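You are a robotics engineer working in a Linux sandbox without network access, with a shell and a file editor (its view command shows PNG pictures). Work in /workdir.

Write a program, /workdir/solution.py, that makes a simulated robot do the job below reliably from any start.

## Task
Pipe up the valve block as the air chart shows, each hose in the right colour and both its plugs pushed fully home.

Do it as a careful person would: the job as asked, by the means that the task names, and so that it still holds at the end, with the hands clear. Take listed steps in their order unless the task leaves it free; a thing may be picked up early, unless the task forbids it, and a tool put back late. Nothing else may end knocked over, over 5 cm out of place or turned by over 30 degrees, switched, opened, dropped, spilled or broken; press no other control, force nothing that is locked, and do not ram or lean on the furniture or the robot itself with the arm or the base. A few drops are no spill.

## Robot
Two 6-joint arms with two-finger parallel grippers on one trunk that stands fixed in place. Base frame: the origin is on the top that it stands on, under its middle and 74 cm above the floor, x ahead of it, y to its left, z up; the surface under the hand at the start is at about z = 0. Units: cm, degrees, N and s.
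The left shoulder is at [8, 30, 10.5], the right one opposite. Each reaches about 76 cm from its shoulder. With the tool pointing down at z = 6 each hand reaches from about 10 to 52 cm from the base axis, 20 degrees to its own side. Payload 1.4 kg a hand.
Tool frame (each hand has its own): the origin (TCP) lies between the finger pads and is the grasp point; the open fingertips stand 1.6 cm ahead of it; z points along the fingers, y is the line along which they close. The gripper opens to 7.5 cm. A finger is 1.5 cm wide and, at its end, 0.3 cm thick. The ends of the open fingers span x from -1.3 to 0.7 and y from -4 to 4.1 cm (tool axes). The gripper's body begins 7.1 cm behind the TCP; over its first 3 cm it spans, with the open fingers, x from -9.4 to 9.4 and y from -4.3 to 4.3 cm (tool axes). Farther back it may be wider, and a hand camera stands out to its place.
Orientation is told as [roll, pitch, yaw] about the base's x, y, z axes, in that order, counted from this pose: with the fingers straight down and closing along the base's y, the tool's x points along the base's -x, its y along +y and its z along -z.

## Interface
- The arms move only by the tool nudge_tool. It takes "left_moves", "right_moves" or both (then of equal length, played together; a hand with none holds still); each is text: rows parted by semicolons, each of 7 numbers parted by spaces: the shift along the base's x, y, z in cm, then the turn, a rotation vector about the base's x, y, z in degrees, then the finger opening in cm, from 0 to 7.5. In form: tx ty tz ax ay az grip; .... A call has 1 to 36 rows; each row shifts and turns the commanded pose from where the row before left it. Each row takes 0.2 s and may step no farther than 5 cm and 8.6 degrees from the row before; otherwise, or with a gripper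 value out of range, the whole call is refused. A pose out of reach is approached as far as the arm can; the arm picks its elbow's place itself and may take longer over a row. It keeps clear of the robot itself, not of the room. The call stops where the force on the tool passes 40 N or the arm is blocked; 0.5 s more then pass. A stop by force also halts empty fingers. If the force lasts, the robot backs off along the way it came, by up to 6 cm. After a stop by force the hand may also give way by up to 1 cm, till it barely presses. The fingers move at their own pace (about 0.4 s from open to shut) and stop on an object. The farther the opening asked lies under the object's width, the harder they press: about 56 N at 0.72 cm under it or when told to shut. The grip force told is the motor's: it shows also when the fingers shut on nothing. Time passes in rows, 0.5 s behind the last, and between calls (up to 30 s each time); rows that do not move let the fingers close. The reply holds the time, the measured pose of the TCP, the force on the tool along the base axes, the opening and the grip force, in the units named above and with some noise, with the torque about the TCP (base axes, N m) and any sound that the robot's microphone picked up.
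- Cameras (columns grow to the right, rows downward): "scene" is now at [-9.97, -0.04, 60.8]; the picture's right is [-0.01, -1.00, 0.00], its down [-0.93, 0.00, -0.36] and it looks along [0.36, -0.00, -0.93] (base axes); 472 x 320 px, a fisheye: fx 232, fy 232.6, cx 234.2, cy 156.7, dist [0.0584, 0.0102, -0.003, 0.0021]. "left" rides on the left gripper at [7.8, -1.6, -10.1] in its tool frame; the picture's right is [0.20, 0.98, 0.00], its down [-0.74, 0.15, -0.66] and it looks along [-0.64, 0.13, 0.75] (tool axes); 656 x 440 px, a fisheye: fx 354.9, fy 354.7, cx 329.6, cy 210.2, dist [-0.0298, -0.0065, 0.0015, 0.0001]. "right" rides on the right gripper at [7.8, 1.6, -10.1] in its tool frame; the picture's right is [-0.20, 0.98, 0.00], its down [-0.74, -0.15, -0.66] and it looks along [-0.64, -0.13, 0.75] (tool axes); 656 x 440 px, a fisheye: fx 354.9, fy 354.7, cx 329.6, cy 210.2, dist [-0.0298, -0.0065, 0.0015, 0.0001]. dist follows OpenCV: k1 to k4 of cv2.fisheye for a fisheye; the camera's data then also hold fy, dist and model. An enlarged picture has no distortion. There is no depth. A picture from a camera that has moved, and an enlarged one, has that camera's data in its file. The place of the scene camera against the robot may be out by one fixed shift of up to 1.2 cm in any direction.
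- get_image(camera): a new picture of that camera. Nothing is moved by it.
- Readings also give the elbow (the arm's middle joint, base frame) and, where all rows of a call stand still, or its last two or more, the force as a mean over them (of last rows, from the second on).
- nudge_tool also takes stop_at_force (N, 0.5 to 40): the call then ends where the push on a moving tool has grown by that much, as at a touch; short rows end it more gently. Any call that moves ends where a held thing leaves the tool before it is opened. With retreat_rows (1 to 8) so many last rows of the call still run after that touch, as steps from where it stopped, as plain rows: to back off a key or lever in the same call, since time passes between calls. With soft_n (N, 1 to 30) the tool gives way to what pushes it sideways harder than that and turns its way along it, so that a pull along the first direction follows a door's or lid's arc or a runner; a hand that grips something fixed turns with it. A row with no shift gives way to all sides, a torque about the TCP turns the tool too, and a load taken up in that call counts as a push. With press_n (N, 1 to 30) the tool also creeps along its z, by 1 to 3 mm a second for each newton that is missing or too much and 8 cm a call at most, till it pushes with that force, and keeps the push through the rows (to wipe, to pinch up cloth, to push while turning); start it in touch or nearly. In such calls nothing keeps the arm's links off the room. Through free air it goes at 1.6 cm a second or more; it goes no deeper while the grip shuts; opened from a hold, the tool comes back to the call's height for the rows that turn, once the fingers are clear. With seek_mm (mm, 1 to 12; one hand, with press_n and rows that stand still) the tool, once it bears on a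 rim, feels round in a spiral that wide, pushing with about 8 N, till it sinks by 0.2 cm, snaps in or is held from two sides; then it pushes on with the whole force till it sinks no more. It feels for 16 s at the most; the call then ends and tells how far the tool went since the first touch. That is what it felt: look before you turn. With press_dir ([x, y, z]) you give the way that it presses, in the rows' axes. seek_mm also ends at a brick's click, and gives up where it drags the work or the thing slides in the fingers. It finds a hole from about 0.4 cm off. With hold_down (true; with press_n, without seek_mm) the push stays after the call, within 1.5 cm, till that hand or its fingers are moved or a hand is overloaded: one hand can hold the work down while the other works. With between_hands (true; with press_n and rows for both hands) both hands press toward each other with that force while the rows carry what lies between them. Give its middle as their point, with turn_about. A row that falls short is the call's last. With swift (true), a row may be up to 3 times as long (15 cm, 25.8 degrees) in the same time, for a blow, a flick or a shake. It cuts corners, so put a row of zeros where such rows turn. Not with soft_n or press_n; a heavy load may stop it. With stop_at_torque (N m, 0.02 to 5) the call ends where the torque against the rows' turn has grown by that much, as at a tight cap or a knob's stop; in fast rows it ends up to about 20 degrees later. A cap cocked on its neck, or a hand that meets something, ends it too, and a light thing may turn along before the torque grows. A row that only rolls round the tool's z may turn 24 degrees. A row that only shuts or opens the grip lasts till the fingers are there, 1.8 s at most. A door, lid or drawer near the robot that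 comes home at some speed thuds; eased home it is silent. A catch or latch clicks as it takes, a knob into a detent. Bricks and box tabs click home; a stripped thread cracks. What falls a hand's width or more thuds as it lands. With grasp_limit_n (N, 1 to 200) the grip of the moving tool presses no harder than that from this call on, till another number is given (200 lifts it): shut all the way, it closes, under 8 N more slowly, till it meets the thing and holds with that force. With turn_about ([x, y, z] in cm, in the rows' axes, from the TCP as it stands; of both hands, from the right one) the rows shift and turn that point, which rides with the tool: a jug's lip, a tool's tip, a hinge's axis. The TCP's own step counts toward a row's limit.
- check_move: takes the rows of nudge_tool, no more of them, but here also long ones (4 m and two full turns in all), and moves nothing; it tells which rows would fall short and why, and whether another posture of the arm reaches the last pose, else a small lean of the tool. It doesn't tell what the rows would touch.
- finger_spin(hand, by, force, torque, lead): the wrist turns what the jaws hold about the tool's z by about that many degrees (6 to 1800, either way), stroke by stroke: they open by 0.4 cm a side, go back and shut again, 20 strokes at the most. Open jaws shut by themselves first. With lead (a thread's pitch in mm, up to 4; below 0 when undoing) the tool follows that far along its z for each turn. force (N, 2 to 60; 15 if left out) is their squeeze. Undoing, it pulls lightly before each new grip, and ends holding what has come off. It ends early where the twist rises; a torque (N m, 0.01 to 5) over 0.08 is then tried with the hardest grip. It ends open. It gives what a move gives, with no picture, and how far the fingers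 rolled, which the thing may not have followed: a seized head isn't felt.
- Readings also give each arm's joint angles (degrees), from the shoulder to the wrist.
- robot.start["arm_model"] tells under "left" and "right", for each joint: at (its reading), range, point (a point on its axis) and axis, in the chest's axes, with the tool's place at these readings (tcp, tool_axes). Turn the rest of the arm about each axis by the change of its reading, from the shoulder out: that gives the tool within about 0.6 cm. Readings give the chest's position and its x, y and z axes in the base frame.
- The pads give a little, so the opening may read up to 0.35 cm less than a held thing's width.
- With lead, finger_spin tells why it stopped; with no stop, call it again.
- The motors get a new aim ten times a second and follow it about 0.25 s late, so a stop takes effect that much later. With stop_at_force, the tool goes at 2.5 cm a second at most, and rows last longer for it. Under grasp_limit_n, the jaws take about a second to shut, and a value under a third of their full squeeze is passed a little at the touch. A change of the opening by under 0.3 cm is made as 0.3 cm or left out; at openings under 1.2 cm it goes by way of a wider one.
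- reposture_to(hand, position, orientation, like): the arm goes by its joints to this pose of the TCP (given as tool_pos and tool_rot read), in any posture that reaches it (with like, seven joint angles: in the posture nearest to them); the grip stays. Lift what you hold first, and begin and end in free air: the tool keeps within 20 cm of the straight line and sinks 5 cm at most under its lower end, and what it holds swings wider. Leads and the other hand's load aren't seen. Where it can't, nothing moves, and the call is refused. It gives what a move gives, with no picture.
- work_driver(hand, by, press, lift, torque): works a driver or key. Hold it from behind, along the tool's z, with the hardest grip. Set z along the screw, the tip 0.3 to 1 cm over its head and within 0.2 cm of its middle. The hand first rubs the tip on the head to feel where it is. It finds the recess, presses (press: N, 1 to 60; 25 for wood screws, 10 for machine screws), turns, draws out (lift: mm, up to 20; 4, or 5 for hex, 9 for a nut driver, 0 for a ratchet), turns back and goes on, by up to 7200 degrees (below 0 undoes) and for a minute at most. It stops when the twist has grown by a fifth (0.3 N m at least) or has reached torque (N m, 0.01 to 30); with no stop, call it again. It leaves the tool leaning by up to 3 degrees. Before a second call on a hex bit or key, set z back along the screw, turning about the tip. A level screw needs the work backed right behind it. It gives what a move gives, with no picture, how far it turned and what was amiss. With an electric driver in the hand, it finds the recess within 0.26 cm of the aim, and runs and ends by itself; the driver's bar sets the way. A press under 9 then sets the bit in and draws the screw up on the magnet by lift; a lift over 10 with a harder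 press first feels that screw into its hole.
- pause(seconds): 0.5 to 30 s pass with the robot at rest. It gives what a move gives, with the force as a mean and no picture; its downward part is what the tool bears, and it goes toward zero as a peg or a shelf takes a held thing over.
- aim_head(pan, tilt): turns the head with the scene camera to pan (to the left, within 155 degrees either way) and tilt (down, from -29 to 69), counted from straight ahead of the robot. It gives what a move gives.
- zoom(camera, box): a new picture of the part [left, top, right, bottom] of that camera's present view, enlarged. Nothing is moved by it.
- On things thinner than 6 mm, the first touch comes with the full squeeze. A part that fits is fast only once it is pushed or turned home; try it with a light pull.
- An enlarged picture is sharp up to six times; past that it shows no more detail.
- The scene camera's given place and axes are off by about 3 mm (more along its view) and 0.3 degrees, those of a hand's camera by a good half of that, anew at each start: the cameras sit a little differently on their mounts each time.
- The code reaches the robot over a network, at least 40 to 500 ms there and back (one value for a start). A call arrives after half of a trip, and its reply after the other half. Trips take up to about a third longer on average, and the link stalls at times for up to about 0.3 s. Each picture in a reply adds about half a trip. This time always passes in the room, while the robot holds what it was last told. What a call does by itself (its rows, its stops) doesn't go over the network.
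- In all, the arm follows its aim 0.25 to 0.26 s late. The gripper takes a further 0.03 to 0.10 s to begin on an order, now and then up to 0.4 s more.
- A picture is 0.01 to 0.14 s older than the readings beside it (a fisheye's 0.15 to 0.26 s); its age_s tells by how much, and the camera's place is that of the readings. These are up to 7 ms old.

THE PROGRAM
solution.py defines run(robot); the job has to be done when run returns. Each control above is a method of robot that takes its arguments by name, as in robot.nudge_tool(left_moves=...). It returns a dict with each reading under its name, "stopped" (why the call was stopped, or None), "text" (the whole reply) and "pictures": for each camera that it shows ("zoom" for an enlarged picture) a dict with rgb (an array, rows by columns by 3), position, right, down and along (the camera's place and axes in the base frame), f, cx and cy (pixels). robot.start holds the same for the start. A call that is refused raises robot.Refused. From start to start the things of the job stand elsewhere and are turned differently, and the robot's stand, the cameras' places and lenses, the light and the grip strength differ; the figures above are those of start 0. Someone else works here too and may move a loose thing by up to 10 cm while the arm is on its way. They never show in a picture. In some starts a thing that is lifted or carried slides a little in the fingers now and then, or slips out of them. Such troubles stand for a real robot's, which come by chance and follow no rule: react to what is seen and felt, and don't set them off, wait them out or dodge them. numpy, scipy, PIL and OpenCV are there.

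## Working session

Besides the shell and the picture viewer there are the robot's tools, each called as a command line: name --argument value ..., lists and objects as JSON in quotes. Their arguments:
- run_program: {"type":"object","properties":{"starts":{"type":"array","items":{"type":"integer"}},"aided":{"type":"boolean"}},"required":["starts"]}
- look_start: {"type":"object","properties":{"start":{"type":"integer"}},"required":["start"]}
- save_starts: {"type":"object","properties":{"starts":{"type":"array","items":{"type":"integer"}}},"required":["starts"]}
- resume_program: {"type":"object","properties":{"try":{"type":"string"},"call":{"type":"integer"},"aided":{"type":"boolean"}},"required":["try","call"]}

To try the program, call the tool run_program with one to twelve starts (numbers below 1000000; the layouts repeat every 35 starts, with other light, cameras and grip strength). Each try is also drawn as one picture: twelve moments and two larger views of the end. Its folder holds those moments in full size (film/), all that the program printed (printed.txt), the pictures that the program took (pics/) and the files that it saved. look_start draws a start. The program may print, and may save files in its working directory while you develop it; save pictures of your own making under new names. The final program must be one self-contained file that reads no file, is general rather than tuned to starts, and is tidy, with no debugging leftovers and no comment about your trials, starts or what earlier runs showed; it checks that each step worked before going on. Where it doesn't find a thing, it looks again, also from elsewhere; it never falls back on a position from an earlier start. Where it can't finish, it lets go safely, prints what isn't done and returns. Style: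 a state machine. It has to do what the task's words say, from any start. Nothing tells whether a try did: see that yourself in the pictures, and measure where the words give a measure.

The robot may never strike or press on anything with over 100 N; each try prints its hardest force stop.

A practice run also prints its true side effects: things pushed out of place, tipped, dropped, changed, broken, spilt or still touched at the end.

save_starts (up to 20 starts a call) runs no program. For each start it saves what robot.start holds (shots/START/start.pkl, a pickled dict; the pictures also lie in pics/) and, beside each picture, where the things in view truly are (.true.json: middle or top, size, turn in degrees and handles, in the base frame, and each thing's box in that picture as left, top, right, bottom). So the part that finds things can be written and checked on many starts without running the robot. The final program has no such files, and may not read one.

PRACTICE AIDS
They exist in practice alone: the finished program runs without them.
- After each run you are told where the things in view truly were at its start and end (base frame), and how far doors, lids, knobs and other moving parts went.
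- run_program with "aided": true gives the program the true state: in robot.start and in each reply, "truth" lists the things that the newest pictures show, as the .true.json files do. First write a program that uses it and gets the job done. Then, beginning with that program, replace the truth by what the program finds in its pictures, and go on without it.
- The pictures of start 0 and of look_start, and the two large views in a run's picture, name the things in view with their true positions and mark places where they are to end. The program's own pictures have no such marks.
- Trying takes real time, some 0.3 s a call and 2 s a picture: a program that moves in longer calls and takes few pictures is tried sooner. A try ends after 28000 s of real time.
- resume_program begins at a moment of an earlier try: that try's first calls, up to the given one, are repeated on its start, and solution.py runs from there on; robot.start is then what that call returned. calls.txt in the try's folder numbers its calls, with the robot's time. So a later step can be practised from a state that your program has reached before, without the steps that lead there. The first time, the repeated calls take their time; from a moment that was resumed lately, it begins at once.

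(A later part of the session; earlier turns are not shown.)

```bash
cd /workdir/dev; python sumlog.py '014_start1' '014_start3' '014_start6' | cut -c1-220
```

```text
== 014_start1
14 MOVE fit 0.30 left blue [32.34  4.27  0.7 ] -75.00 port 3 (0, 0) 
     align n5 [-0.32 -0.01  0.15]  0:2 3:3 6:6 9:8 11.5:8 <0.78 -0.01 0.05> 14:15 16:18 18:16* 19:23 0:1 <1.42>
62 MOVE fit 0.33 right orange [23.33  2.95  0.7 ] 97.50 port 5 (0, 0) 
     align n7 [-0.26  0.06  0.08]  0:2 3:3 6:6 9:6 11.5:14 <0.96 0.05 0.07> 14:18 16:19* 17:23 0:2 <1.46> <1.46> 6:-2 <1.46> 9:-7 <1.45> 11:-10 <1.37> 12:-10 <1.2> 0:-0 <1.17>
124 MOVE fit -1.27 right orange [ 29.41 -32.71   0.7 ] -67.50 port 8 (0, 0) 
     align n5 [-0.41 -0.03  0.17]  0:2 3:3 6:5 9:6 11.5:17 <1. 0.06 0.04> 14:16* 15:23 0:-1 <1.45>
168 MOVE fit 0.73 right white [ 9.72 17.88  0.7 ] 120.00 port 4 (0, 0) 
    [182 317s p82] SNAG stopped in row 3 (right hand): the force on the tool changed by as much as was asked; the commanded pose now lies on the row's line, as far 
    [183 319s p82] SNAG stopped in row 2 (right hand): the force on the tool changed by as much as was asked; the commanded pose now lies on the row's line, as far 
    [184 320s p82] SNAG stopped in row 2 (right hand): the force on the tool changed by as much as was asked; the commanded pose now lies on the row's line, as far 
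194 MOVE push 0.00 left orange [37.47 -3.87  4.5 ] 0.01 port 5 (0.0, 0.0) 
  3:4 6:7 9:11 11.5:14 <1.61 -0.03 0.> 14:16 16:19 18:22 20:22 0:3 <1.62>
227 MOVE fit 2.25 right white [ 22.47 -29.75   0.7 ] -82.50 port 9 (15, 0) 
     align n6 [-0.43 -0.    0.08]  0:3 3:4 6:6 9:14 11.5:19 <1.14 0.06 0.06> 14:18* 15:27 0:0 <1.55> <1.55> 6:-6 <1.55> 9:-10 <1.48> 11:-5 <0.63> 0:2 <0.23>
281 MOVE fit 4.51 right orange [ 14.59 -42.31   0.7 ] -112.50 port 7 (0, -14) 
    [285 511s p128] SNAG the plug is not where it was
    [289 520s p128] SNAG the hand did not arrive
298 MOVE shift 0.15 left blue [20.6  32.35  0.7 ] 90.00 port None (0.0, 0.0) 
315 MOVE fit -1.25 left blue [27.27 34.15  0.7 ] 82.50 port 0 (0, 0) 
     align n8 [-0.17  0.04  0.12]  0:3 3:1 6:3 9:8 11.5:9 <0.72 -0.01 0.07> 14:17 16:17* 17:23 0:-1 <1.41> <1.42> 6:-5 <1.41> 9:-10 <1.23> 0:-5 <1.18>
373 MOVE fit 3.35 left blue [12.46 -4.33  0.7 ] -105.00 port 2 (0, 0) 
     align n5 [-0.44  0.03  0.08]  0:2 3:2 6:5 9:6 11.5:12 <0.97 0.01 0.05> 14:18 16:16* 17:21 0:-0 <1.49>
420 MOVE fit 0.54 right white [14.73  5.35  0.7 ] 97.50 port 4 (0, 0) 
     align n6 [-0.36 -0.07  0.1 ]  0:1 3:3 6:6 9:6 11.5:14 <1.06 0.03 0.04> 14:17 16:17* 17:22 0:4 <1.57>
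467 MOVE fit 0.97 right white [ 35.13 -36.04   0.7 ] -52.50 port 9 (0, 14) 
     align n6 [-0.26 -0.07  0.16]  0:2 3:2 6:5 9:6 11.5:13 <1.07 0.07 0.06> 14:11* 15:23 0:-2 <1.56> <1.56> 6:-7 <1.55> 9:-11 <1.29> 0:-3 <1.27>
519 MOVE shift 0.98 left blue [19.   35.35  0.7 ] 90.00 port None (0.0, 0.0) 
536 MOVE fit -1.32 left blue [22.8  37.15  0.7 ] 90.00 port 1 (0, 0) 
     align n5 [-0.39  0.06  0.12]  0:3 3:3 6:6 9:8 11.5:16 <1. 0.01 0.05> 14:16* 15:25 0:0 <1.44>
580 MOVE shift 6.10 right orange [ 37.15 -23.6    0.7 ] 0.00 port None (0.0, 0.0) 
    [587 1094s p258] SNAG the hand did not arrive
    [592 1101s p258] SNAG the hand did not arrive
    [594 1103s p258] SNAG the hand did not arrive
    [596 1105s p258] SNAG the hand did not arrive
    [598 1107s p258] SNAG the hand did not arrive
== 014_start3
14 MOVE fit 0.91 right orange [11.19  4.91  0.7 ] 112.50 port 5 (0, 0) 
     align n6 [-0.25 -0.02  0.07]  0:1 3:2 6:5 9:7 11.5:13 <0.93 0.06 0.05> 14:18 16:13* 17:20 0:2 <1.44> <1.44> 6:-2 <1.44> 9:-6 <1.44> 11:-9 <1.35> 12:-10 <1.18> 0:0 <1.14>
72 MOVE push 0.00 left orange [36.72 -4.37  4.5 ] 0.22 port 5 (0.0, 0.0) 
  3:5 6:8 9:9 11.5:9 <1.51 0. 0.> 14:14 16:20 18:20 20:22 0:3 <1.6>
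105 MOVE fit 1.01 left blue [33.27  7.25  0.7 ] -82.50 port 3 (0, 14) 
     align n5 [-0.45  0.08  0.08]  0:2 3:3 6:8 9:8 11.5:15 <1.03 0.05 0.03> 14:18 16:19* 17:22 0:4 <1.49>
150 MOVE fit 3.49 left blue [26.94 33.33  0.7 ] 75.00 port 0 (0, 0) 
     align n4 [-0.5   0.    0.16]  0:3 3:1 6:4 9:4 11.5:15 <0.93 -0.01 0.02> 14:16* 15:24 0:-1 <1.42> <1.43> 6:-7 <1.42> 9:-10 <1.31> 11:-4 <0.41> 0:0 <-0.19>
201 MOVE fit 0.32 left blue [33.79 28.19  0.7 ] 45.00 port 0 (0, -14) 
     align n5 [-0.35 -0.02  0.15]  0:2 3:2 6:6 9:9 11.5:10 <0.8 0. 0.03> 14:18 16:16* 17:24 0:-2 <1.43> <1.42> 6:-10 <1.42> 9:-10 <1.18> 0:-3 <1.08>
253 MOVE push 0.00 left blue [36.59 24.63  4.5 ] 0.22 port 0 (0.0, 0.0) 
  3:7 6:10 9:14 11.5:22 <1.62 -0.02 -0.03> 14:25 16:23 18:28 20:26 0:3 <1.62>
286 MOVE fit 1.61 left blue [24.74 29.53  0.7 ] 75.00 port 1 (0, 0) 
     align n7 [-0.21 -0.    0.18]  0:2 3:4 6:5 9:6 11.5:14 <0.94 0.02 0.02> 14:18 16:17* 17:24 0:-2 <1.44>
337 MOVE fit -0.71 left blue [15.73 -8.35  0.7 ] -97.50 port 2 (0, 0) 
     align n6 [-0.25  0.05  0.05]  0:2 3:4 6:6 9:6 11.5:12 <0.97 0.02 0.03> 14:15 16:18 18:19* 19:23 0:3 <1.48>
385 MOVE shift 1.99 left orange [ 13.39 -30.31   0.7 ] -112.50 port None (0.0, 0.0) 
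    [392 622s p170] SNAG the hand did not arrive
    [393 624s p170] SNAG the hand did not arrive
    [394 625s p170] SNAG the hand did not arrive
    [398 633s p170] SNAG the hand did not arrive
    [400 635s p170] SNAG the hand did not arrive
== 014_start6
14 MOVE fit 0.30 right orange [ 27.13 -43.75   0.7 ] -97.50 port 7 (0, 0) 
     align n4 [-0.53 -0.    0.1 ]  0:2 3:3 6:6 9:7 11.5:8 <0.81 0.08 0.06> 14:17 16:15* 17:24 0:-2 <1.43>
57 MOVE fit 0.68 left blue [28.13 47.95  0.7 ] 97.50 port 1 (0, 0) 
     align n5 [-0.36  0.    0.12]  0:2 3:2 6:7 9:7 11.5:14 <0.95 -0.01 0.04> 14:12* 15:20 0:2 <1.43>
103 MOVE fit 2.01 left orange [33.11  1.81  0.7 ] 22.50 port 6 (0, -14) 
     align n6 [-0.25  0.02  0.14]  0:2 3:3 6:4 9:8 11.5:8 <0.8 0. 0.06> 14:14 16:18 18:16* 19:20 0:3 <1.45>
153 MOVE fit 1.44 right orange [21.6   7.35  0.7 ] 90.00 port 5 (0, 0) 
     align n5 [-0.29 -0.03  0.08]  0:2 3:3 6:6 9:7 11.5:13 <0.96 0.06 0.04> 14:17 16:16* 17:20 0:2 <1.46> <1.46> 6:-2 <1.45> 9:-9 <1.45> 11:-10 <1.34> 12:-10 <1.23> 0:-2 <1.21>
211 MOVE fit 3.38 right orange [ 20.2  -31.75   0.7 ] -90.00 port 8 (0, -14) 
     align n7 [-0.21  0.    0.14]  0:2 3:3 6:5 9:7 11.5:13 <0.87 0.09 0.07> 14:13* 15:23 0:-0 <1.4>
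261 MOVE fit 5.47 right white [19.2  18.75  0.7 ] 90.00 port 4 (0, 0) 
     align n7 [-0.27 -0.05  0.05]  0:3 3:3 6:7 9:8 11.5:10 <0.92 0.08 0.06> 14:17 16:16* 17:22 0:3 <1.5>
310 MOVE shift 0.84 left blue [35.11  3.39  0.7 ] -22.50 port None (0.0, 0.0) 
327 MOVE push 0.00 left orange [36.12 -3.73  4.5 ] 0.13 port 5 (0.0, 0.0) 
  3:3 6:7 9:10 11.5:11 <1.45 0.01 0.> 14:14 16:17 18:19 20:23 0:3 <1.58>
360 MOVE fit -1.42 left blue [12.99 -5.91  0.7 ] -112.50 port 2 (0, 0) 
     align n5 [-0.3  -0.04  0.08]  0:2 3:3 6:7 9:6 11.5:13 <0.97 0.03 0.03> 14:19 16:16* 17:21 0:3 <1.5>
407 MOVE fit 2.32 left blue [33.4  40.15  0.7 ] 90.00 port 0 (-15, -14) 
     align n6 [-0.34  0.    0.05]  0:4 3:2 6:6 9:6 11.5:14 <1. -0.01 0.03> 14:15* 15:22 0:-1 <1.49> <1.49> 6:-6 <1.49> 9:-9 <1.49> 11:-10 <1.14> 0:1 <0.75>
462 MOVE push 0.00 left blue [35.5  25.27  4.5 ] 0.13 port 0 (0.0, 0.0) 
  3:4 6:6 9:9 11.5:13 <0.94 0.01 -0.01> 14:17 16:20 18:19 20:27 0:-1 <1.5>
494 MOVE fit 4.54 left blue [28.27 -2.48  0.7 ] -60.00 port 3 (0, 0) 
     align n10 [-0.15 -0.05  0.16]  0:3 3:3 6:7 9:10 11.5:11 <-0.11 -0.11 0.22> 0:2 <-0.11>
     align n5 [-0.34 -0.05  0.07]  0:2 3:3 6:7 9:6 11.5:13 <0.97 0.02 0.03> 14:17 16:19 18:19* 19:22 0:1 <1.5>
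573 MOVE shift 2.46 left white [ 15.33 -37.75   0.7 ] -97.50 port None (0.0, 0.0) 
    [580 923s p251] SNAG the hand did not arrive
    [581 924s p251] SNAG the hand did not arrive
    [582 925s p251] SNAG the hand did not arrive
    [586 933s p251] SNAG the hand did not arrive
    [588 935s p251] SNAG the hand did not arrive
```

```bash
cd /workdir/dev; cat src/p2_jig.py src/p3_plug.py
```

```text
# ---------------------------------------------------------------- the jig

FACE_STEP = 0.04
FACE_SPANS = [(15.0, 27.5), (-10.2, 10.2), (-25.5, -15.5), (-36.0, -31.0)]
CHART_DOWN = -np.array([np.sin(np.radians(CHART_TILT)), 0.0, np.cos(np.radians(CHART_TILT))])


def port_point(port):
    return LEFT * PORT_Y[port]


def mosaic(pictures, points):
    """Colours at points, each from the picture that has it farthest from its edge."""
    colours = np.zeros(points.shape, np.float32)
    best = np.zeros(points.shape[:-1])
    for picture in pictures:
        pixels = picture.pixels(points)
        depth = np.minimum(pixels, picture.size - 1 - pixels).min(axis=-1)
        better = depth > best
        colours[better], best[better] = lookup(picture.rgb, pixels[better]), depth[better]
    return colours


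def find_jig_roughly(pictures):
    """The jig's pose from its row of blue rings on brass nuts, or None."""
    step = 0.15
    points = sheet(np.array([39.0, 0.0, PORT_Z]), LEFT, AHEAD, 62.0, 12.0, step)
    rgb = blur(mosaic(pictures, points), 0.7)
    rings = blur(ring_blue(rgb) * (1 - hose_blue(rgb)), 2.5)
    nuts = np.roll(blur(brass(rgb), 2.5), -round(1.3 / step), axis=0)
    fittings = np.sqrt(np.minimum(rings, 0.4) * np.minimum(nuts, 0.3))
    best = (0.0, None)
    for yaw, scale in itertools.product(np.arange(-12, 12.1, 0.5), (0.98, 1.0, 1.02)):
        offsets = np.rint(PORT_Y[:, None] * heading(yaw + 90.0)[:2] * scale / step).astype(int)
        score = sum(np.roll(fittings, -offset, axis=(0, 1)) for offset in offsets) / len(PORT_Y)
        if score.max() > best[0]:
            best = (score.max(), Pose(points.reshape(-1, 3)[score.argmax()], spin(UP * yaw)))
    return best[1] if best[0] > 0.1 else None


def bore_scores(rgb, step):
    """How much each place of a square-on picture looks like the mouth of a free fitting."""
    radius = np.linalg.norm(sheet(np.zeros(3), AHEAD, LEFT, 0.64, 0.64, step), axis=-1)
    mask = (radius < 0.64).astype(np.float32)
    ring = ramp(radius, BORE_R - 0.04, BORE_R + 0.04).astype(np.float32)
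    blueness = blur(rgb[..., 2] - 0.5 * (rgb[..., 0] + rgb[..., 1]), 0.8)
    scores = cv2.matchTemplate(blueness, ring, cv2.TM_CCOEFF_NORMED, mask=mask)
    blue_share = cv2.matchTemplate(ring_blue(blur(rgb, 0.8)), ring * mask, cv2.TM_CCORR)
    return np.nan_to_num(scores, posinf=0, neginf=0) * ramp(blue_share / (ring * mask).sum(), 0.1, 0.4)


def find_bore(picture, camera, port, reach):
    """Where a fitting's mouth shows on its own plane for a camera pose in the jig's frame."""
    points = sheet(port_point(port), -LEFT, -UP, reach + 0.64, reach + 0.64, FACE_STEP)
    scores = bore_scores(picture.colours(points, camera), FACE_STEP)
    place, score = best_match(scores)
    shift = (place - (np.array(scores.shape[::-1]) - 1) / 2) * FACE_STEP
    return port_point(port) - shift[0] * LEFT - shift[1] * UP, score


def refine_jig(pictures, jig):
    """The jig's pose in the head camera's frame from the mouths of all fittings, or None."""
    for reach in (0.9, 0.3):
        seen = []
        for port in range(len(PORT_Y)):
            picture = best_view(pictures, jig.place(port_point(port)))
            point, score = find_bore(picture, jig.inverse() @ picture.pose, port, reach)
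            if score > 0.45:
                seen.append((port, picture, picture.pixels(jig.place(point))))
        if len(seen) < 7:
            return None

        def pose(v):
            return Pose(v[:3], spin(UP * v[3]))

        def misfit(v):
            return np.concatenate([picture.pixels(pose(v).place(port_point(port))) - pixel
                                   for port, picture, pixel in seen])

        fit = least_squares(misfit, np.append(jig.pos, bearing(jig.rot[:, 0])), loss="soft_l1")
        jig = pose(fit.x)
    return jig if np.median(np.abs(fit.fun)) < 1.0 else None


@dataclass
class Landmark:
    """A patch of lettering on an upright plane of the jig, as the head camera saw it."""
    centre: np.ndarray
    down: np.ndarray
    step: float
    patch: np.ndarray

    def scores(self, picture, camera, reach):
        half_height, half_width = (np.array(self.patch.shape) // 2 + round(reach / self.step)) * self.step
        if not picture.inside(picture.pixels(self.centre, camera), 8):
            return None
        view = picture.colours(sheet(self.centre, -LEFT, self.down, half_width, half_height, self.step), camera)
        return cv2.matchTemplate(blur(brightness(view), 1.0), self.patch, cv2.TM_CCOEFF_NORMED)

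    def find(self, picture, camera, reach):
        scores = self.scores(picture, camera, reach)
        if scores is None:
            return self.centre, 0.0
        place, score = best_match(scores)
        shift = (place - (np.array(scores.shape[::-1]) - 1) / 2) * self.step
        return self.centre - shift[0] * LEFT + shift[1] * self.down, score


def pick_landmarks(pictures, jig, points, down, step, half, spacing):
    """Patches of a plane whose pattern pins them down both ways."""
    grey = blur(brightness(mosaic(pictures, jig.place(points))), 0.6)
    contrast = np.sqrt(np.maximum(cv2.cornerMinEigenVal(np.log(grey + 10), 2 * half - 3), 0))
    free = np.zeros(grey.shape, np.uint8)
    free[half:-half, half:-half] = contrast[half:-half, half:-half] > 0.45 * contrast.max()
    marks = []
    while free.any():
        row, column = np.unravel_index((contrast * free).argmax(), grey.shape)
        patch = grey[row - half:row + half + 1, column - half:column + half + 1]
        marks.append(Landmark(points[row, column], down, step, patch))
        cv2.circle(free, (int(column), int(row)), round(spacing / step), 0, -1)
    return marks


def face_landmarks(pictures, jig):
    marks = []
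    for low, high in FACE_SPANS:
        points = sheet(np.array([FACE_X, (low + high) / 2, 2.55]), -LEFT, -UP, (high - low) / 2, 1.45, FACE_STEP)
        marks += pick_landmarks(pictures, jig, points, -UP, FACE_STEP, 17, 0.9)
    return marks


def chart_landmarks(picture, jig):
    points = sheet(CHART_FOOT - 7.5 * CHART_DOWN, -LEFT, CHART_DOWN, 20.5, 7.3, 0.1)
    return pick_landmarks([picture], jig, points, CHART_DOWN, 0.1, 17, 3.0)


def locate_camera(picture, guess, face_marks, chart_marks):
    """A hand camera's true pose in the jig's frame, or None if too little of the jig shows."""
    near = [mark for mark in face_marks if abs(mark.centre[1] - guess.pos[1]) < 19.0]
    ports = [port for port in range(len(PORT_Y)) if abs(PORT_Y[port] - guess.pos[1]) < 19.0]
    votes = [mark.scores(picture, guess, 2.6) for mark in near if abs(mark.centre[1] - guess.pos[1]) < 12.0]
    votes = [ramp(ndimage.maximum_filter(vote, 13), 0.55, 0.9) for vote in votes if vote is not None]
    if not votes:
        return None
    place, _ = best_match(blur(sum(votes), 3.0))
    shift = (place - (votes[0].shape[0] - 1) / 2) * FACE_STEP
    camera = guess.shifted(shift[0] * LEFT + shift[1] * UP)
    pivot = guess.place([0.0, 0.0, 14.0])

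    def pose(v):
        return guess.turned(v[3:], pivot).shifted(v[:3])

    values = np.append(camera.pos - guess.pos, np.zeros(3))
    for face_reach, chart_reach in ((0.7, None), (0.5, 2.0), (0.2, 0.6)):
        found = [(mark.centre, *mark.find(picture, camera, face_reach), 0.75) for mark in near]
        found += [(port_point(port), *find_bore(picture, camera, port, face_reach), 0.55) for port in ports]
        on_face = sum(score > needed for _, _, score, needed in found)
        if chart_reach:
            found += [(mark.centre, *mark.find(picture, camera, chart_reach), 0.75) for mark in chart_marks]
        if on_face < 3:
            return None
        points, seen = np.array([(point, seen) for point, seen, score, needed in found if score > needed]).swapaxes(0, 1)
        pixels = picture.pixels(seen, camera)

        def misfit(v):
            return np.concatenate([(picture.pixels(points, pose(v)) - pixels).ravel(), v[:3] / 4.0, v[3:] / 12.0])

        for scale in (3.0, 0.7):
            values = least_squares(misfit, values, loss="cauchy", f_scale=scale).x
        camera = pose(values)
    good = np.linalg.norm(picture.pixels(points, camera) - pixels, axis=1) < 1.2
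    locate_camera.debug = (points, pixels, good, on_face)  # DEV
    if good[:on_face].sum() < 4 or np.ptp(points[:on_face][good[:on_face], 1]) < 3.5:
        return None
    return camera



# ---------------------------------------------------------------- the chart

@dataclass
class Line:
    """One line of the chart: a hose colour and the two fittings that it joins."""
    colour: str
    ports: tuple


def last_word(cell):
    """The last word in a cell of the chart, with a margin of a fifth of its height."""
    ink = cell < 0.5 * (np.median(cell) + cell.min())
    columns, rows = np.flatnonzero(ink.any(axis=0)), np.flatnonzero(ink.any(axis=1))
    if len(rows) < 10 or len(columns) < 10:
        return None
    first = columns[np.diff(columns).argmax() + 1]
    word = cell[rows[0]:rows[-1] + 1, first:columns[-1] + 1]
    return np.pad(word, len(word) // 5, constant_values=np.median(cell))


def label_likeness(word, label):
    """How well a word, at whatever size, matches the middle of a fitting's label."""
    best = 0.0
    for height in np.arange(1.2, 2.1, 0.05):
        scale = height / FACE_STEP / len(word)
        scaled = blur(cv2.resize(word, None, fx=scale, fy=scale, interpolation=cv2.INTER_AREA), 1.0)
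        top, left = (np.array(label.shape) - scaled.shape) // 2 - 6
        if min(top, left) > 0:
            best = max(best, cv2.matchTemplate(label[top:-top, left:-left], scaled, cv2.TM_CCOEFF_NORMED).max())
    return best


def read_chart(chart, faces, jig):
    """The chart's lines, by matching its words to the fittings' labels; None if unreadable."""
    labels = [blur(brightness(mosaic(faces, jig.place(
        sheet(np.array([FACE_X, y, 2.05]), -LEFT, -UP, 3.2, 1.4, FACE_STEP)))), 0.6) for y in PORT_Y]

    def cut(y, height, half_width, half_height):
        centre = CHART_FOOT + y * LEFT - height * CHART_DOWN
        return chart.colours(jig.place(sheet(centre, -LEFT, CHART_DOWN, half_width, half_height, 0.05)))

    ends = []
    for ports, y, half_width in ((VALVE_PORTS, 13.15, 6.1), (OTHER_PORTS, -12.8, 6.5)):
        words = [last_word(brightness(cut(y, height, half_width, 1.35))) for height in CHART_ROWS]
        if any(word is None for word in words):
            return None
        likeness = np.array([[label_likeness(word, labels[port]) for port in ports] for word in words])
        rows, picks = linear_sum_assignment(-likeness)
        read_chart.debug = getattr(read_chart, "debug", []) + [likeness]  # DEV
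        if likeness[rows, picks].min() < 0.55:
            return None
        ends.append([ports[pick] for pick in picks])
    bars = [cut(0.4, height - 0.45, 5.0, 0.25) for height in CHART_ROWS]
    colours = [COLOURS[np.argmax([hose_blue(bar).mean(), hose_orange(bar).mean(), 0.4])] for bar in bars]
    return [Line(colour, tuple(sorted(ports))) for colour, *ports in zip(colours, *ends)]


# ---------------------------------------------------------------- plugs, close up

@dataclass(eq=False)
class Plug:
    colour: str
    middle: np.ndarray
    axis: np.ndarray
    score: float = 0.0
    port: int = None

    def at(self, back):
        """The point of its axis that lies so far behind the tip."""
        return self.middle + (PLUG_LENGTH / 2 - back) * self.axis

    def moved(self, pose):
        return Plug(self.colour, pose.place(self.middle), pose.rot @ self.axis, self.score)


BODY_EDGE, COLLAR_EDGE, STEM_EDGE = range(3)


def rim(back, radius, angles, outward, kind):
    return [(back, radius, angle, outward, kind) for angle in angles]


def flanks(backs, radius, kind):
    return [(back, radius, angle, 0, kind) for back in backs for angle in (-87, 87)]


COLLAR_OUTLINE = (rim(COLLAR_FRONT, COLLAR_R, range(-80, 81, 10), 1, COLLAR_EDGE)
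                  + rim(PLUG_LENGTH, COLLAR_R, range(95, 266, 10), -1, COLLAR_EDGE))
LOOSE_OUTLINE = np.array(COLLAR_OUTLINE + flanks(np.linspace(1.8, 3.7, 10), BODY_R, BODY_EDGE)
                         + rim(BODY_FRONT, BODY_R, range(-80, 81, 10), 1, BODY_EDGE)
                         + rim(0.12, STEM_R, range(-75, 76, 30), 1, STEM_EDGE)
                         + flanks((0.3, 0.6), STEM_R, STEM_EDGE))
HELD_OUTLINE = np.array(COLLAR_OUTLINE + rim(PLUG_LENGTH, COLLAR_R, range(-55, 56, 10), 1, COLLAR_EDGE))


class PlugFinder:
    """Fits the outline of a plug, seen from behind and above, to the edges in a picture."""

    def __init__(self, picture, colour, outline):
        self.picture, self.colour, self.outline = picture, colour, outline
        self.random = np.random.default_rng(0)

    def layers(self, sigma):
        rgb = blur(self.picture.rgb, sigma)
        light = np.log(brightness(rgb) + 12)
        tint = (rgb[..., 2] - rgb[..., 0]) / (np.median(brightness(rgb)) * 0.4 + brightness(rgb) + 8)
        collar = {"blue": tint, "orange": -tint, "white": 0.7 * light}[self.colour]
        return np.dstack([-light, 0.7 * collar, light]).astype(np.float32)

    def edges(self, middles, axes):
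        """Points of the outline for many poses, and the outward normals there."""
        back, radius, angle, outward, _ = self.outline.T[..., None]
        eye = self.picture.pose.pos
        middles, axes = middles[:, None], axes[:, None]
        side = unit(np.cross(axes, eye - middles))
        radial = np.cos(np.radians(angle)) * np.cross(side, axes) + np.sin(np.radians(angle)) * side
        points = middles + (PLUG_LENGTH / 2 - back) * axes + radius * radial
        tangent = np.where(outward == 0, axes, np.cross(axes, radial))
        normals = unit(np.cross(tangent, points - eye))
        return points, normals * np.sign((normals * radial).sum(axis=-1, keepdims=True))

    def contrasts(self, layers, inner, outer):
        kind = self.outline[:, 4].astype(int)
        step = (lookup(layers, inner) - lookup(layers, outer))[..., np.arange(len(kind)), kind]
        step = np.where(kind == STEM_EDGE, 0.7 * np.abs(step), step)
        return step / (np.abs(step) + 0.2)

    def straddle(self, middles, axes, gap):
        points, normals = self.edges(middles, axes)
        return self.picture.pixels(points - gap * normals), self.picture.pixels(points + gap * normals)

    def search(self, guess, reach, turns):
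        """The best pose on a grid of shifts across the view and turns about the vertical."""
        eye, gap = self.picture.pose, 0.12
        depth = eye.local(guess.middle)[2]
        scale = self.picture.focal[0] / depth
        layers = self.layers(0.05 * scale)
        shifts = sheet(np.zeros(3), AHEAD, LEFT, reach, reach, 0.1).reshape(-1, 3)
        shifts = shifts[np.linalg.norm(shifts, axis=1) <= reach]
        offsets = shifts[:, None, :2] * scale
        best = Plug(self.colour, guess.middle, guess.axis, -1.0)
        for turn in turns:
            axis = spin(UP * turn) @ guess.axis
            inner, outer = self.straddle(guess.middle[None], axis[None], gap)
            scores = self.contrasts(layers, inner + offsets, outer + offsets).mean(axis=1)
            if scores.max() > best.score:
                best = Plug(self.colour, guess.middle + eye.rot @ shifts[scores.argmax()], axis, scores.max())
        return best

    def refine(self, plug, depth_spread, turn_spread):
        """Climbs to the best fit in all five freedoms, with ever finer edges."""
        ray = unit(plug.middle - self.picture.pose.pos)
        side = unit(np.cross(plug.axis, ray))
        frame = np.array([side, np.cross(ray, side), ray])
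        scale = self.picture.focal[0] / np.linalg.norm(plug.middle - self.picture.pose.pos)

        def poses(v):
            axes = unit(plug.axis + v[:, 3:4] * side + v[:, 4:5] * np.cross(side, plug.axis))
            return plug.at(3.5) + v[:, :3] @ frame + (3.5 - PLUG_LENGTH / 2) * axes, axes

        mean = np.zeros(5)
        spread = np.diag([0.1, 0.1, depth_spread, np.radians(turn_spread), np.radians(turn_spread)]) ** 2
        for gap in (0.1, 0.06, 0.035, 0.025):
            layers = self.layers(max(0.4 * gap * scale, 1.0))
            for _ in range(4):
                trials = self.random.multivariate_normal(mean, spread, 160)
                scores = self.contrasts(layers, *self.straddle(*poses(trials), gap)).mean(axis=1)
                elite = trials[np.argsort(-scores)[:20]]
                spread = 0.4 * spread + 0.6 * (elite - mean).T @ (elite - mean) / len(elite)
                mean = elite.mean(axis=0)
        middles, axes = poses(mean[None])
        score = self.contrasts(self.layers(0.02 * scale), *self.straddle(middles, axes, 0.05)).mean()
        return Plug(self.colour, middles[0], axes[0], float(score))


def sight_loose_plug(picture, guess, reach):
    finder = PlugFinder(picture, guess.colour, LOOSE_OUTLINE)
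    return finder.refine(finder.search(guess, reach, range(-18, 19, 6)), 0.7, 6.0)


def sight_held_plug(picture, guess, hinge, spread):
    """The jaws leave a plug free to slide and to pitch about `hinge`: its collar shows where it
    is, and the edges of its nose how it is pitched."""
    collar = PlugFinder(picture, guess.colour, HELD_OUTLINE)
    plug = collar.refine(collar.search(guess, 1.1, [0]), 0.5, 0.0)
    between_jaws = np.arange(2.0, 63.0, 2.0) * np.sign((picture.pose.pos - plug.middle) @ hinge)
    pitches = np.arange(-16.0, 16.01, 0.1)
    level = unit(guess.axis - (guess.axis @ hinge) * hinge)
    axes = spin(pitches[:, None] * hinge) @ level
    pivot = (COLLAR_FRONT + PLUG_LENGTH) / 2
    middles = plug.at(pivot) + (pivot - PLUG_LENGTH / 2) * axes
    nose = np.array(rim(BODY_FRONT, BODY_R, between_jaws, 1, BODY_EDGE))
    points, _ = PlugFinder(picture, guess.colour, nose).edges(middles, axes)
    strip = np.log(lookup(blur(picture.rgb, 1.0), picture.pixels(points)) + 15)
    slope = np.gradient(ndimage.gaussian_filter(strip, (1.5, 0.8, 0)), axis=0)
    edge = np.linalg.norm(slope - ndimage.median_filter(slope, (25, 1, 1)), axis=-1)
    evidence = (edge / (edge + 0.02)).mean(axis=1)
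    best = np.argmax(evidence - 0.02 * (pitches / spread) ** 2)
    sight_held_plug.debug = (pitches, evidence, best, nose)  # DEV
    plug = collar.refine(Plug(guess.colour, middles[best], axes[best]), 0.15, 0.0)
    return Plug(guess.colour, plug.middle, axes[best], plug.score)


def plug_in_port(jig, port, colour, depth):
    return Plug(colour, jig.place(port_point(port) + (depth - PLUG_LENGTH / 2) * AHEAD), jig.rot[:, 0], 1.0, port)


def seated_depth(picture, jig, port, colour):
    """How deep a plug sits in a fitting, from where its collar shows; None if there is none."""
    home = plug_in_port(jig, port, colour, HOME_DEPTH)
    finder = PlugFinder(picture, colour, np.array(COLLAR_OUTLINE))
    shifts = sheet(-0.6 * AHEAD, LEFT, AHEAD, 0.3, 1.0, 0.02).reshape(-1, 3)
    middles = home.middle + shifts @ jig.rot.T
    edges = finder.straddle(middles, np.broadcast_to(home.axis, middles.shape), 0.12)
    scores = finder.contrasts(finder.layers(0.9), *edges).mean(axis=1)
    seated_depth.debug = scores.max()  # DEV
    return HOME_DEPTH + shifts[scores.argmax(), 0] if scores.max() > 0.41 else None
```

```bash
cd /workdir/runs; grep -n -A30 '^\[573 ' 014_start6/log.txt | cut -c1-420 | head -60; echo; grep -A28 '^\[385 ' 014_start3/log.txt | cut -c1-420 | head -50
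```

```text
891:[573 897s p250]   hose blue [1, 2] sure
892:[573 897s p250]   hose blue [0, 3] sure
893:[573 897s p250]   hose orange [5, 8] sure
894:[573 897s p250]   hose orange [6, 7] sure
895:[573 897s p250]   hose white [4, (15.3, -37.7, -98, 0.99)] sure
896:[573 897s p250]   TRUE b(36.8,25.0,4.5) b(36.8,18.0,4.5) b(36.8,8.0,4.5) b(36.8,4.0,4.5) o(36.8,-4.0,4.5) o(36.8,-8.0,4.5) o(36.8,-18.0,4.5) o(36.9,-23.0,4.5) w(36.8,0.0,4.5) w(15.9,-37.8,0.7)
897:[573 897s p250] STATE plan
898:[573 897s p250] MOVE shift 2.46 left white [ 15.33 -37.75   0.7 ] -97.50 port None (0.0, 0.0) grip [ 16.25 -21.85   1.13] [-104.87   25.      0.  ] goal [ 20.86 -22.13   2.03]
899:[573 897s p250] STATE approach
900-[574 909s p250]    . left n 36 [24.23, 13.0, 17.34] [0.4, -29.7, -42.6] F [0.2, -0.1, 0.8] w 2.77  
901-[575 915s p250]    . left n 26 [16.27, -21.52, 5.77] [0.0, -24.0, -104.3] F [-1.1, -0.8, -0.1] w 2.77  
902-[575 915s p250] STATE take_hose
903-[576 915s p251] offset [-0.43 -3.16 -0.  ] 0.70
904-[577 916s p251]    . left n 4 [15.76, -25.32, 3.7] [1.1, -26.0, -106.1] F [-0.1, 4.6, -1.2] w 2.77  
905-[578 918s p251]    . left n 15 [15.69, -24.96, 2.89] [0.7, -25.2, -105.9] F [-1.1, 3.8, -0.9] w 2.77 {'stop_at_force': 5} ["stopped in row 5 (left hand): the force on the tool changed by as much as was asked; the commanded pose now lies on the row's line, as far along as th"]
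906-[579 919s p251]    . left n 2 [15.62, -24.89, 2.84] [0.5, -25.1, -105.9] F [0.66, -1.54, 3.43] w 0.33  
907-[579 919s p251] STATE shift
908-[580 923s p251]    . left n 9 [20.07, -22.47, 9.49] [-0.3, -25.3, -92.2] F [0.0, 0.6, -1.1] w 0.32 {'stop_at_force': 12} ["left hand out of reach, approached as far as the arm can: row 5 (row 5: the arm can't take that pose from this posture; short by 1.1 cm and 2.0 degree"]
909-[580 923s p251] SNAG the hand did not arrive
910-[580 923s p251] STATE let_go
911-[581 924s p251]    . left n 7 [19.47, -22.62, 9.52] [-0.2, -25.3, -93.3] F [0.2, -1.7, -0.1] w 0.32 {'stop_at_force': 12} ["left hand out of reach, approached as far as the arm can: row 1 (row 1: the arm can't take that pose from this posture; short by 0.9 cm and 2.0 degree"]
912-[581 924s p251] SNAG the hand did not arrive
913-[581 924s p251] STATE let_go
914-[582 925s p251]    . left n 7 [19.01, -22.39, 9.31] [-0.2, -24.5, -94.4] F [0.4, -0.1, -1.4] w 0.32 {'stop_at_force': 12} ["left hand out of reach, approached as far as the arm can: row 1 (row 1: the arm can't take that pose from this posture; short by 1.0 cm and 3.0 degree"]
915-[582 925s p251] SNAG the hand did not arrive
916-[582 925s p251] STATE let_go
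917-[582 925s p251] STATE release
918-[583 926s p251]    . left n 2 [19.1, -22.45, 9.47] [0.0, -24.8, -94.7] F [0.32, -1.0, -0.44] w 2.82  
919-[584 928s p251]    . left n 5 [19.05, -21.02, 11.92] [0.1, -24.7, -94.8] F [1.4, -2.6, -0.8] w 2.82  
920-[584 928s p251] STATE withdraw
921-[585 929s p251]    . left n 36 [19.07, -21.01, 11.94] [0.1, -24.7, -94.8] F [0.8, -2.8, -0.3] w 2.82  ["left hand out of reach, approached as far as the arm can: row 1 (row 1: the arm can't take that pose from this posture; short by 2.1 cm and 0.0 degree"]
922-[586 933s p251]    . left n 31 [-1.16, 11.13, 13.0] [0.2, -25.1, -10.1] F [1.5, 0.2, -1.9] w 2.82  ['left hand out of reach, approached as far as the arm can: row 18 (row 18: joint 4 at its end (1 is at the shoulder); short by 1.0 cm and 2.0 degrees)']
923-[586 933s p251] SNAG the hand did not arrive
924-[586 933s p251] STATE let_go
925-[586 933s p251] STATE release
926-[587 934s p251]    . left n 2 [-1.11, 11.17, 13.03] [0.0, -25.3, -8.8] F [1.08, 0.79, -1.13] w 2.82  
927-[588 935s p251]    . left n 5 [-1.14, 11.13, 13.12] [0.0, -25.2, -8.8] F [2.1, 0.9, -1.0] w 2.82  ['left hand out of reach, approached as far as the arm can: row 1 (row 1: joint 4 at its end (1 is at the shoulder); short by 0.7 cm and 0.0 degrees)']
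928-[588 935s p251] SNAG the hand did not arrive
929-[588 935s p251] STATE stop

[385 594s p169]   hose blue [1, 2] sure
[385 594s p169]   hose blue [0, 3] sure
[385 594s p169]   hose orange [5, (13.4, -30.3, -112, 0.98)] sure
[385 594s p169]   hose orange [(35.8, -47.8, -90, 0.97), (32.1, -9.5, 98, 0.95)] sure
[385 594s p169]   hose white [(19.5, 33.9, 82, 0.94), (17.1, -15.1, -98, 0.91)] sure
[385 594s p169]   TRUE b(36.8,25.0,4.5) b(36.8,18.0,4.5) b(36.8,8.0,4.5) b(36.8,4.0,4.5) o(36.8,-4.0,4.5) o(32.0,-8.9,0.7) o(13.3,-29.7,0.6) o(35.5,-46.8,0.7) w(19.4,34.2,0.6) w(16.9,-14.6,0.6)
[385 594s p169] STATE plan
[385 594s p169] MOVE shift 1.99 left orange [ 13.39 -30.31   0.7 ] -112.50 port None (0.0, 0.0) grip [ 16.73 -21.15   1.13] [-113.78   25.      0.  ] goal [ 24.64 -20.85   2.03]
[385 594s p169] STATE approach
[386 606s p169]    . left n 36 [24.32, 13.22, 17.57] [-0.9, -30.0, -41.2] F [0.6, -1.5, 1.8] w 2.78  
[387 612s p169]    . left n 26 [16.51, -20.58, 5.86] [-0.8, -24.2, -112.7] F [0.4, -4.2, 1.2] w 2.78  
[387 612s p169] STATE take_hose
[388 612s p170] offset [-1.78 -2.95 -0.  ] 0.81
[389 614s p170]    . left n 5 [15.2, -24.54, 3.55] [1.2, -26.5, -115.6] F [-0.9, 4.8, -0.5] w 2.78  
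[390 615s p170]    . left n 14 [15.12, -24.81, 3.66] [1.4, -26.7, -115.7] F [-0.8, 4.7, -0.5] w 2.78 {'stop_at_force': 5} ["stopped in row 4 (left hand): the force on the tool changed by as much as was asked; the commanded pose now lies on the row's line, as far along as th"]
[391 617s p170]    . left n 2 [15.16, -24.78, 3.62] [0.9, -26.3, -115.4] F [-0.9, 4.92, -0.18] w 0.28  
[391 617s p170] STATE shift
[392 622s p170]    . left n 11 [23.55, -20.73, 10.61] [-1.1, -24.8, -82.0] F [-0.6, 0.9, -1.1] w 0.26 {'stop_at_force': 12} ["left hand out of reach, approached as far as the arm can: row 7 (row 7: the arm can't take that pose from this posture; short by 1.0 cm and 3.0 degree"]
[392 622s p170] SNAG the hand did not arrive
[392 622s p170] STATE let_go
[393 624s p170]    . left n 9 [21.28, -21.48, 10.44] [-0.1, -24.8, -90.4] F [0.9, -1.0, -0.8] w 0.26 {'stop_at_force': 12} ["left hand out of reach, approached as far as the arm can: row 2 (row 2: the arm can't take that pose from this posture; short by 1.0 cm and 3.0 degree"]
[393 624s p170] SNAG the hand did not arrive
[393 624s p170] STATE let_go
[394 625s p170]    . left n 8 [20.5, -21.84, 10.63] [-0.1, -25.6, -93.6] F [-1.2, 1.0, 0.2] w 0.26 {'stop_at_force': 12} ["left hand out of reach, approached as far as the arm can: row 1 (row 1: the arm can't take that pose from this posture; short by 0.9 cm and 3.0 degree"]
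[394 625s p170] SNAG the hand did not arrive
[394 625s p170] STATE let_go
[394 625s p170] STATE release
[395 626s p170]    . left n 2 [20.39, -21.61, 10.2] [-0.1, -24.9, -94.0] F [0.71, -1.33, -0.03] w 2.76  
[396 628s p170]    . left n 4 [20.61, -20.6, 12.78] [0.3, -25.6, -93.9] F [0.1, 0.0, -1.2] w 2.76  
[396 628s p170] STATE withdraw
[397 628s p170]    . left n 36 [20.61, -20.58, 12.8] [0.3, -25.6, -93.9] F [0.7, -0.9, -1.8] w 2.76  ["left hand out of reach, approached as far as the arm can: row 1 (row 1: the arm can't take that pose from this posture; short by 2.1 cm and 0.0 degree"]
[398 633s p170]    . left n 31 [1.08, 11.41, 13.93] [0.0, -25.3, -11.0] F [0.8, 1.7, -0.6] w 2.76  ['left hand out of reach, approached as far as the arm can: row 18 (row 18: joint 4 at its end (1 is at the shoulder); short by 1.9 cm and 4.0 degrees)']
[398 633s p170] SNAG the hand did not arrive
[398 633s p170] STATE let_go
[398 633s p170] STATE release
[399 634s p170]    . left n 2 [1.06, 11.41, 13.95] [0.1, -25.3, -10.7] F [1.01, 0.76, -1.04] w 2.76  
[400 635s p170]    . left n 4 [1.06, 11.39, 13.98] [0.1, -25.3, -10.6] F [1.4, 0.6, -1.1] w 2.76  ['left hand out of reach, approached as far as the arm can: row 1 (row 1: joint 4 at its end (1 is at the shoulder); short by 1.0 cm and 0.0 degrees)']
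```

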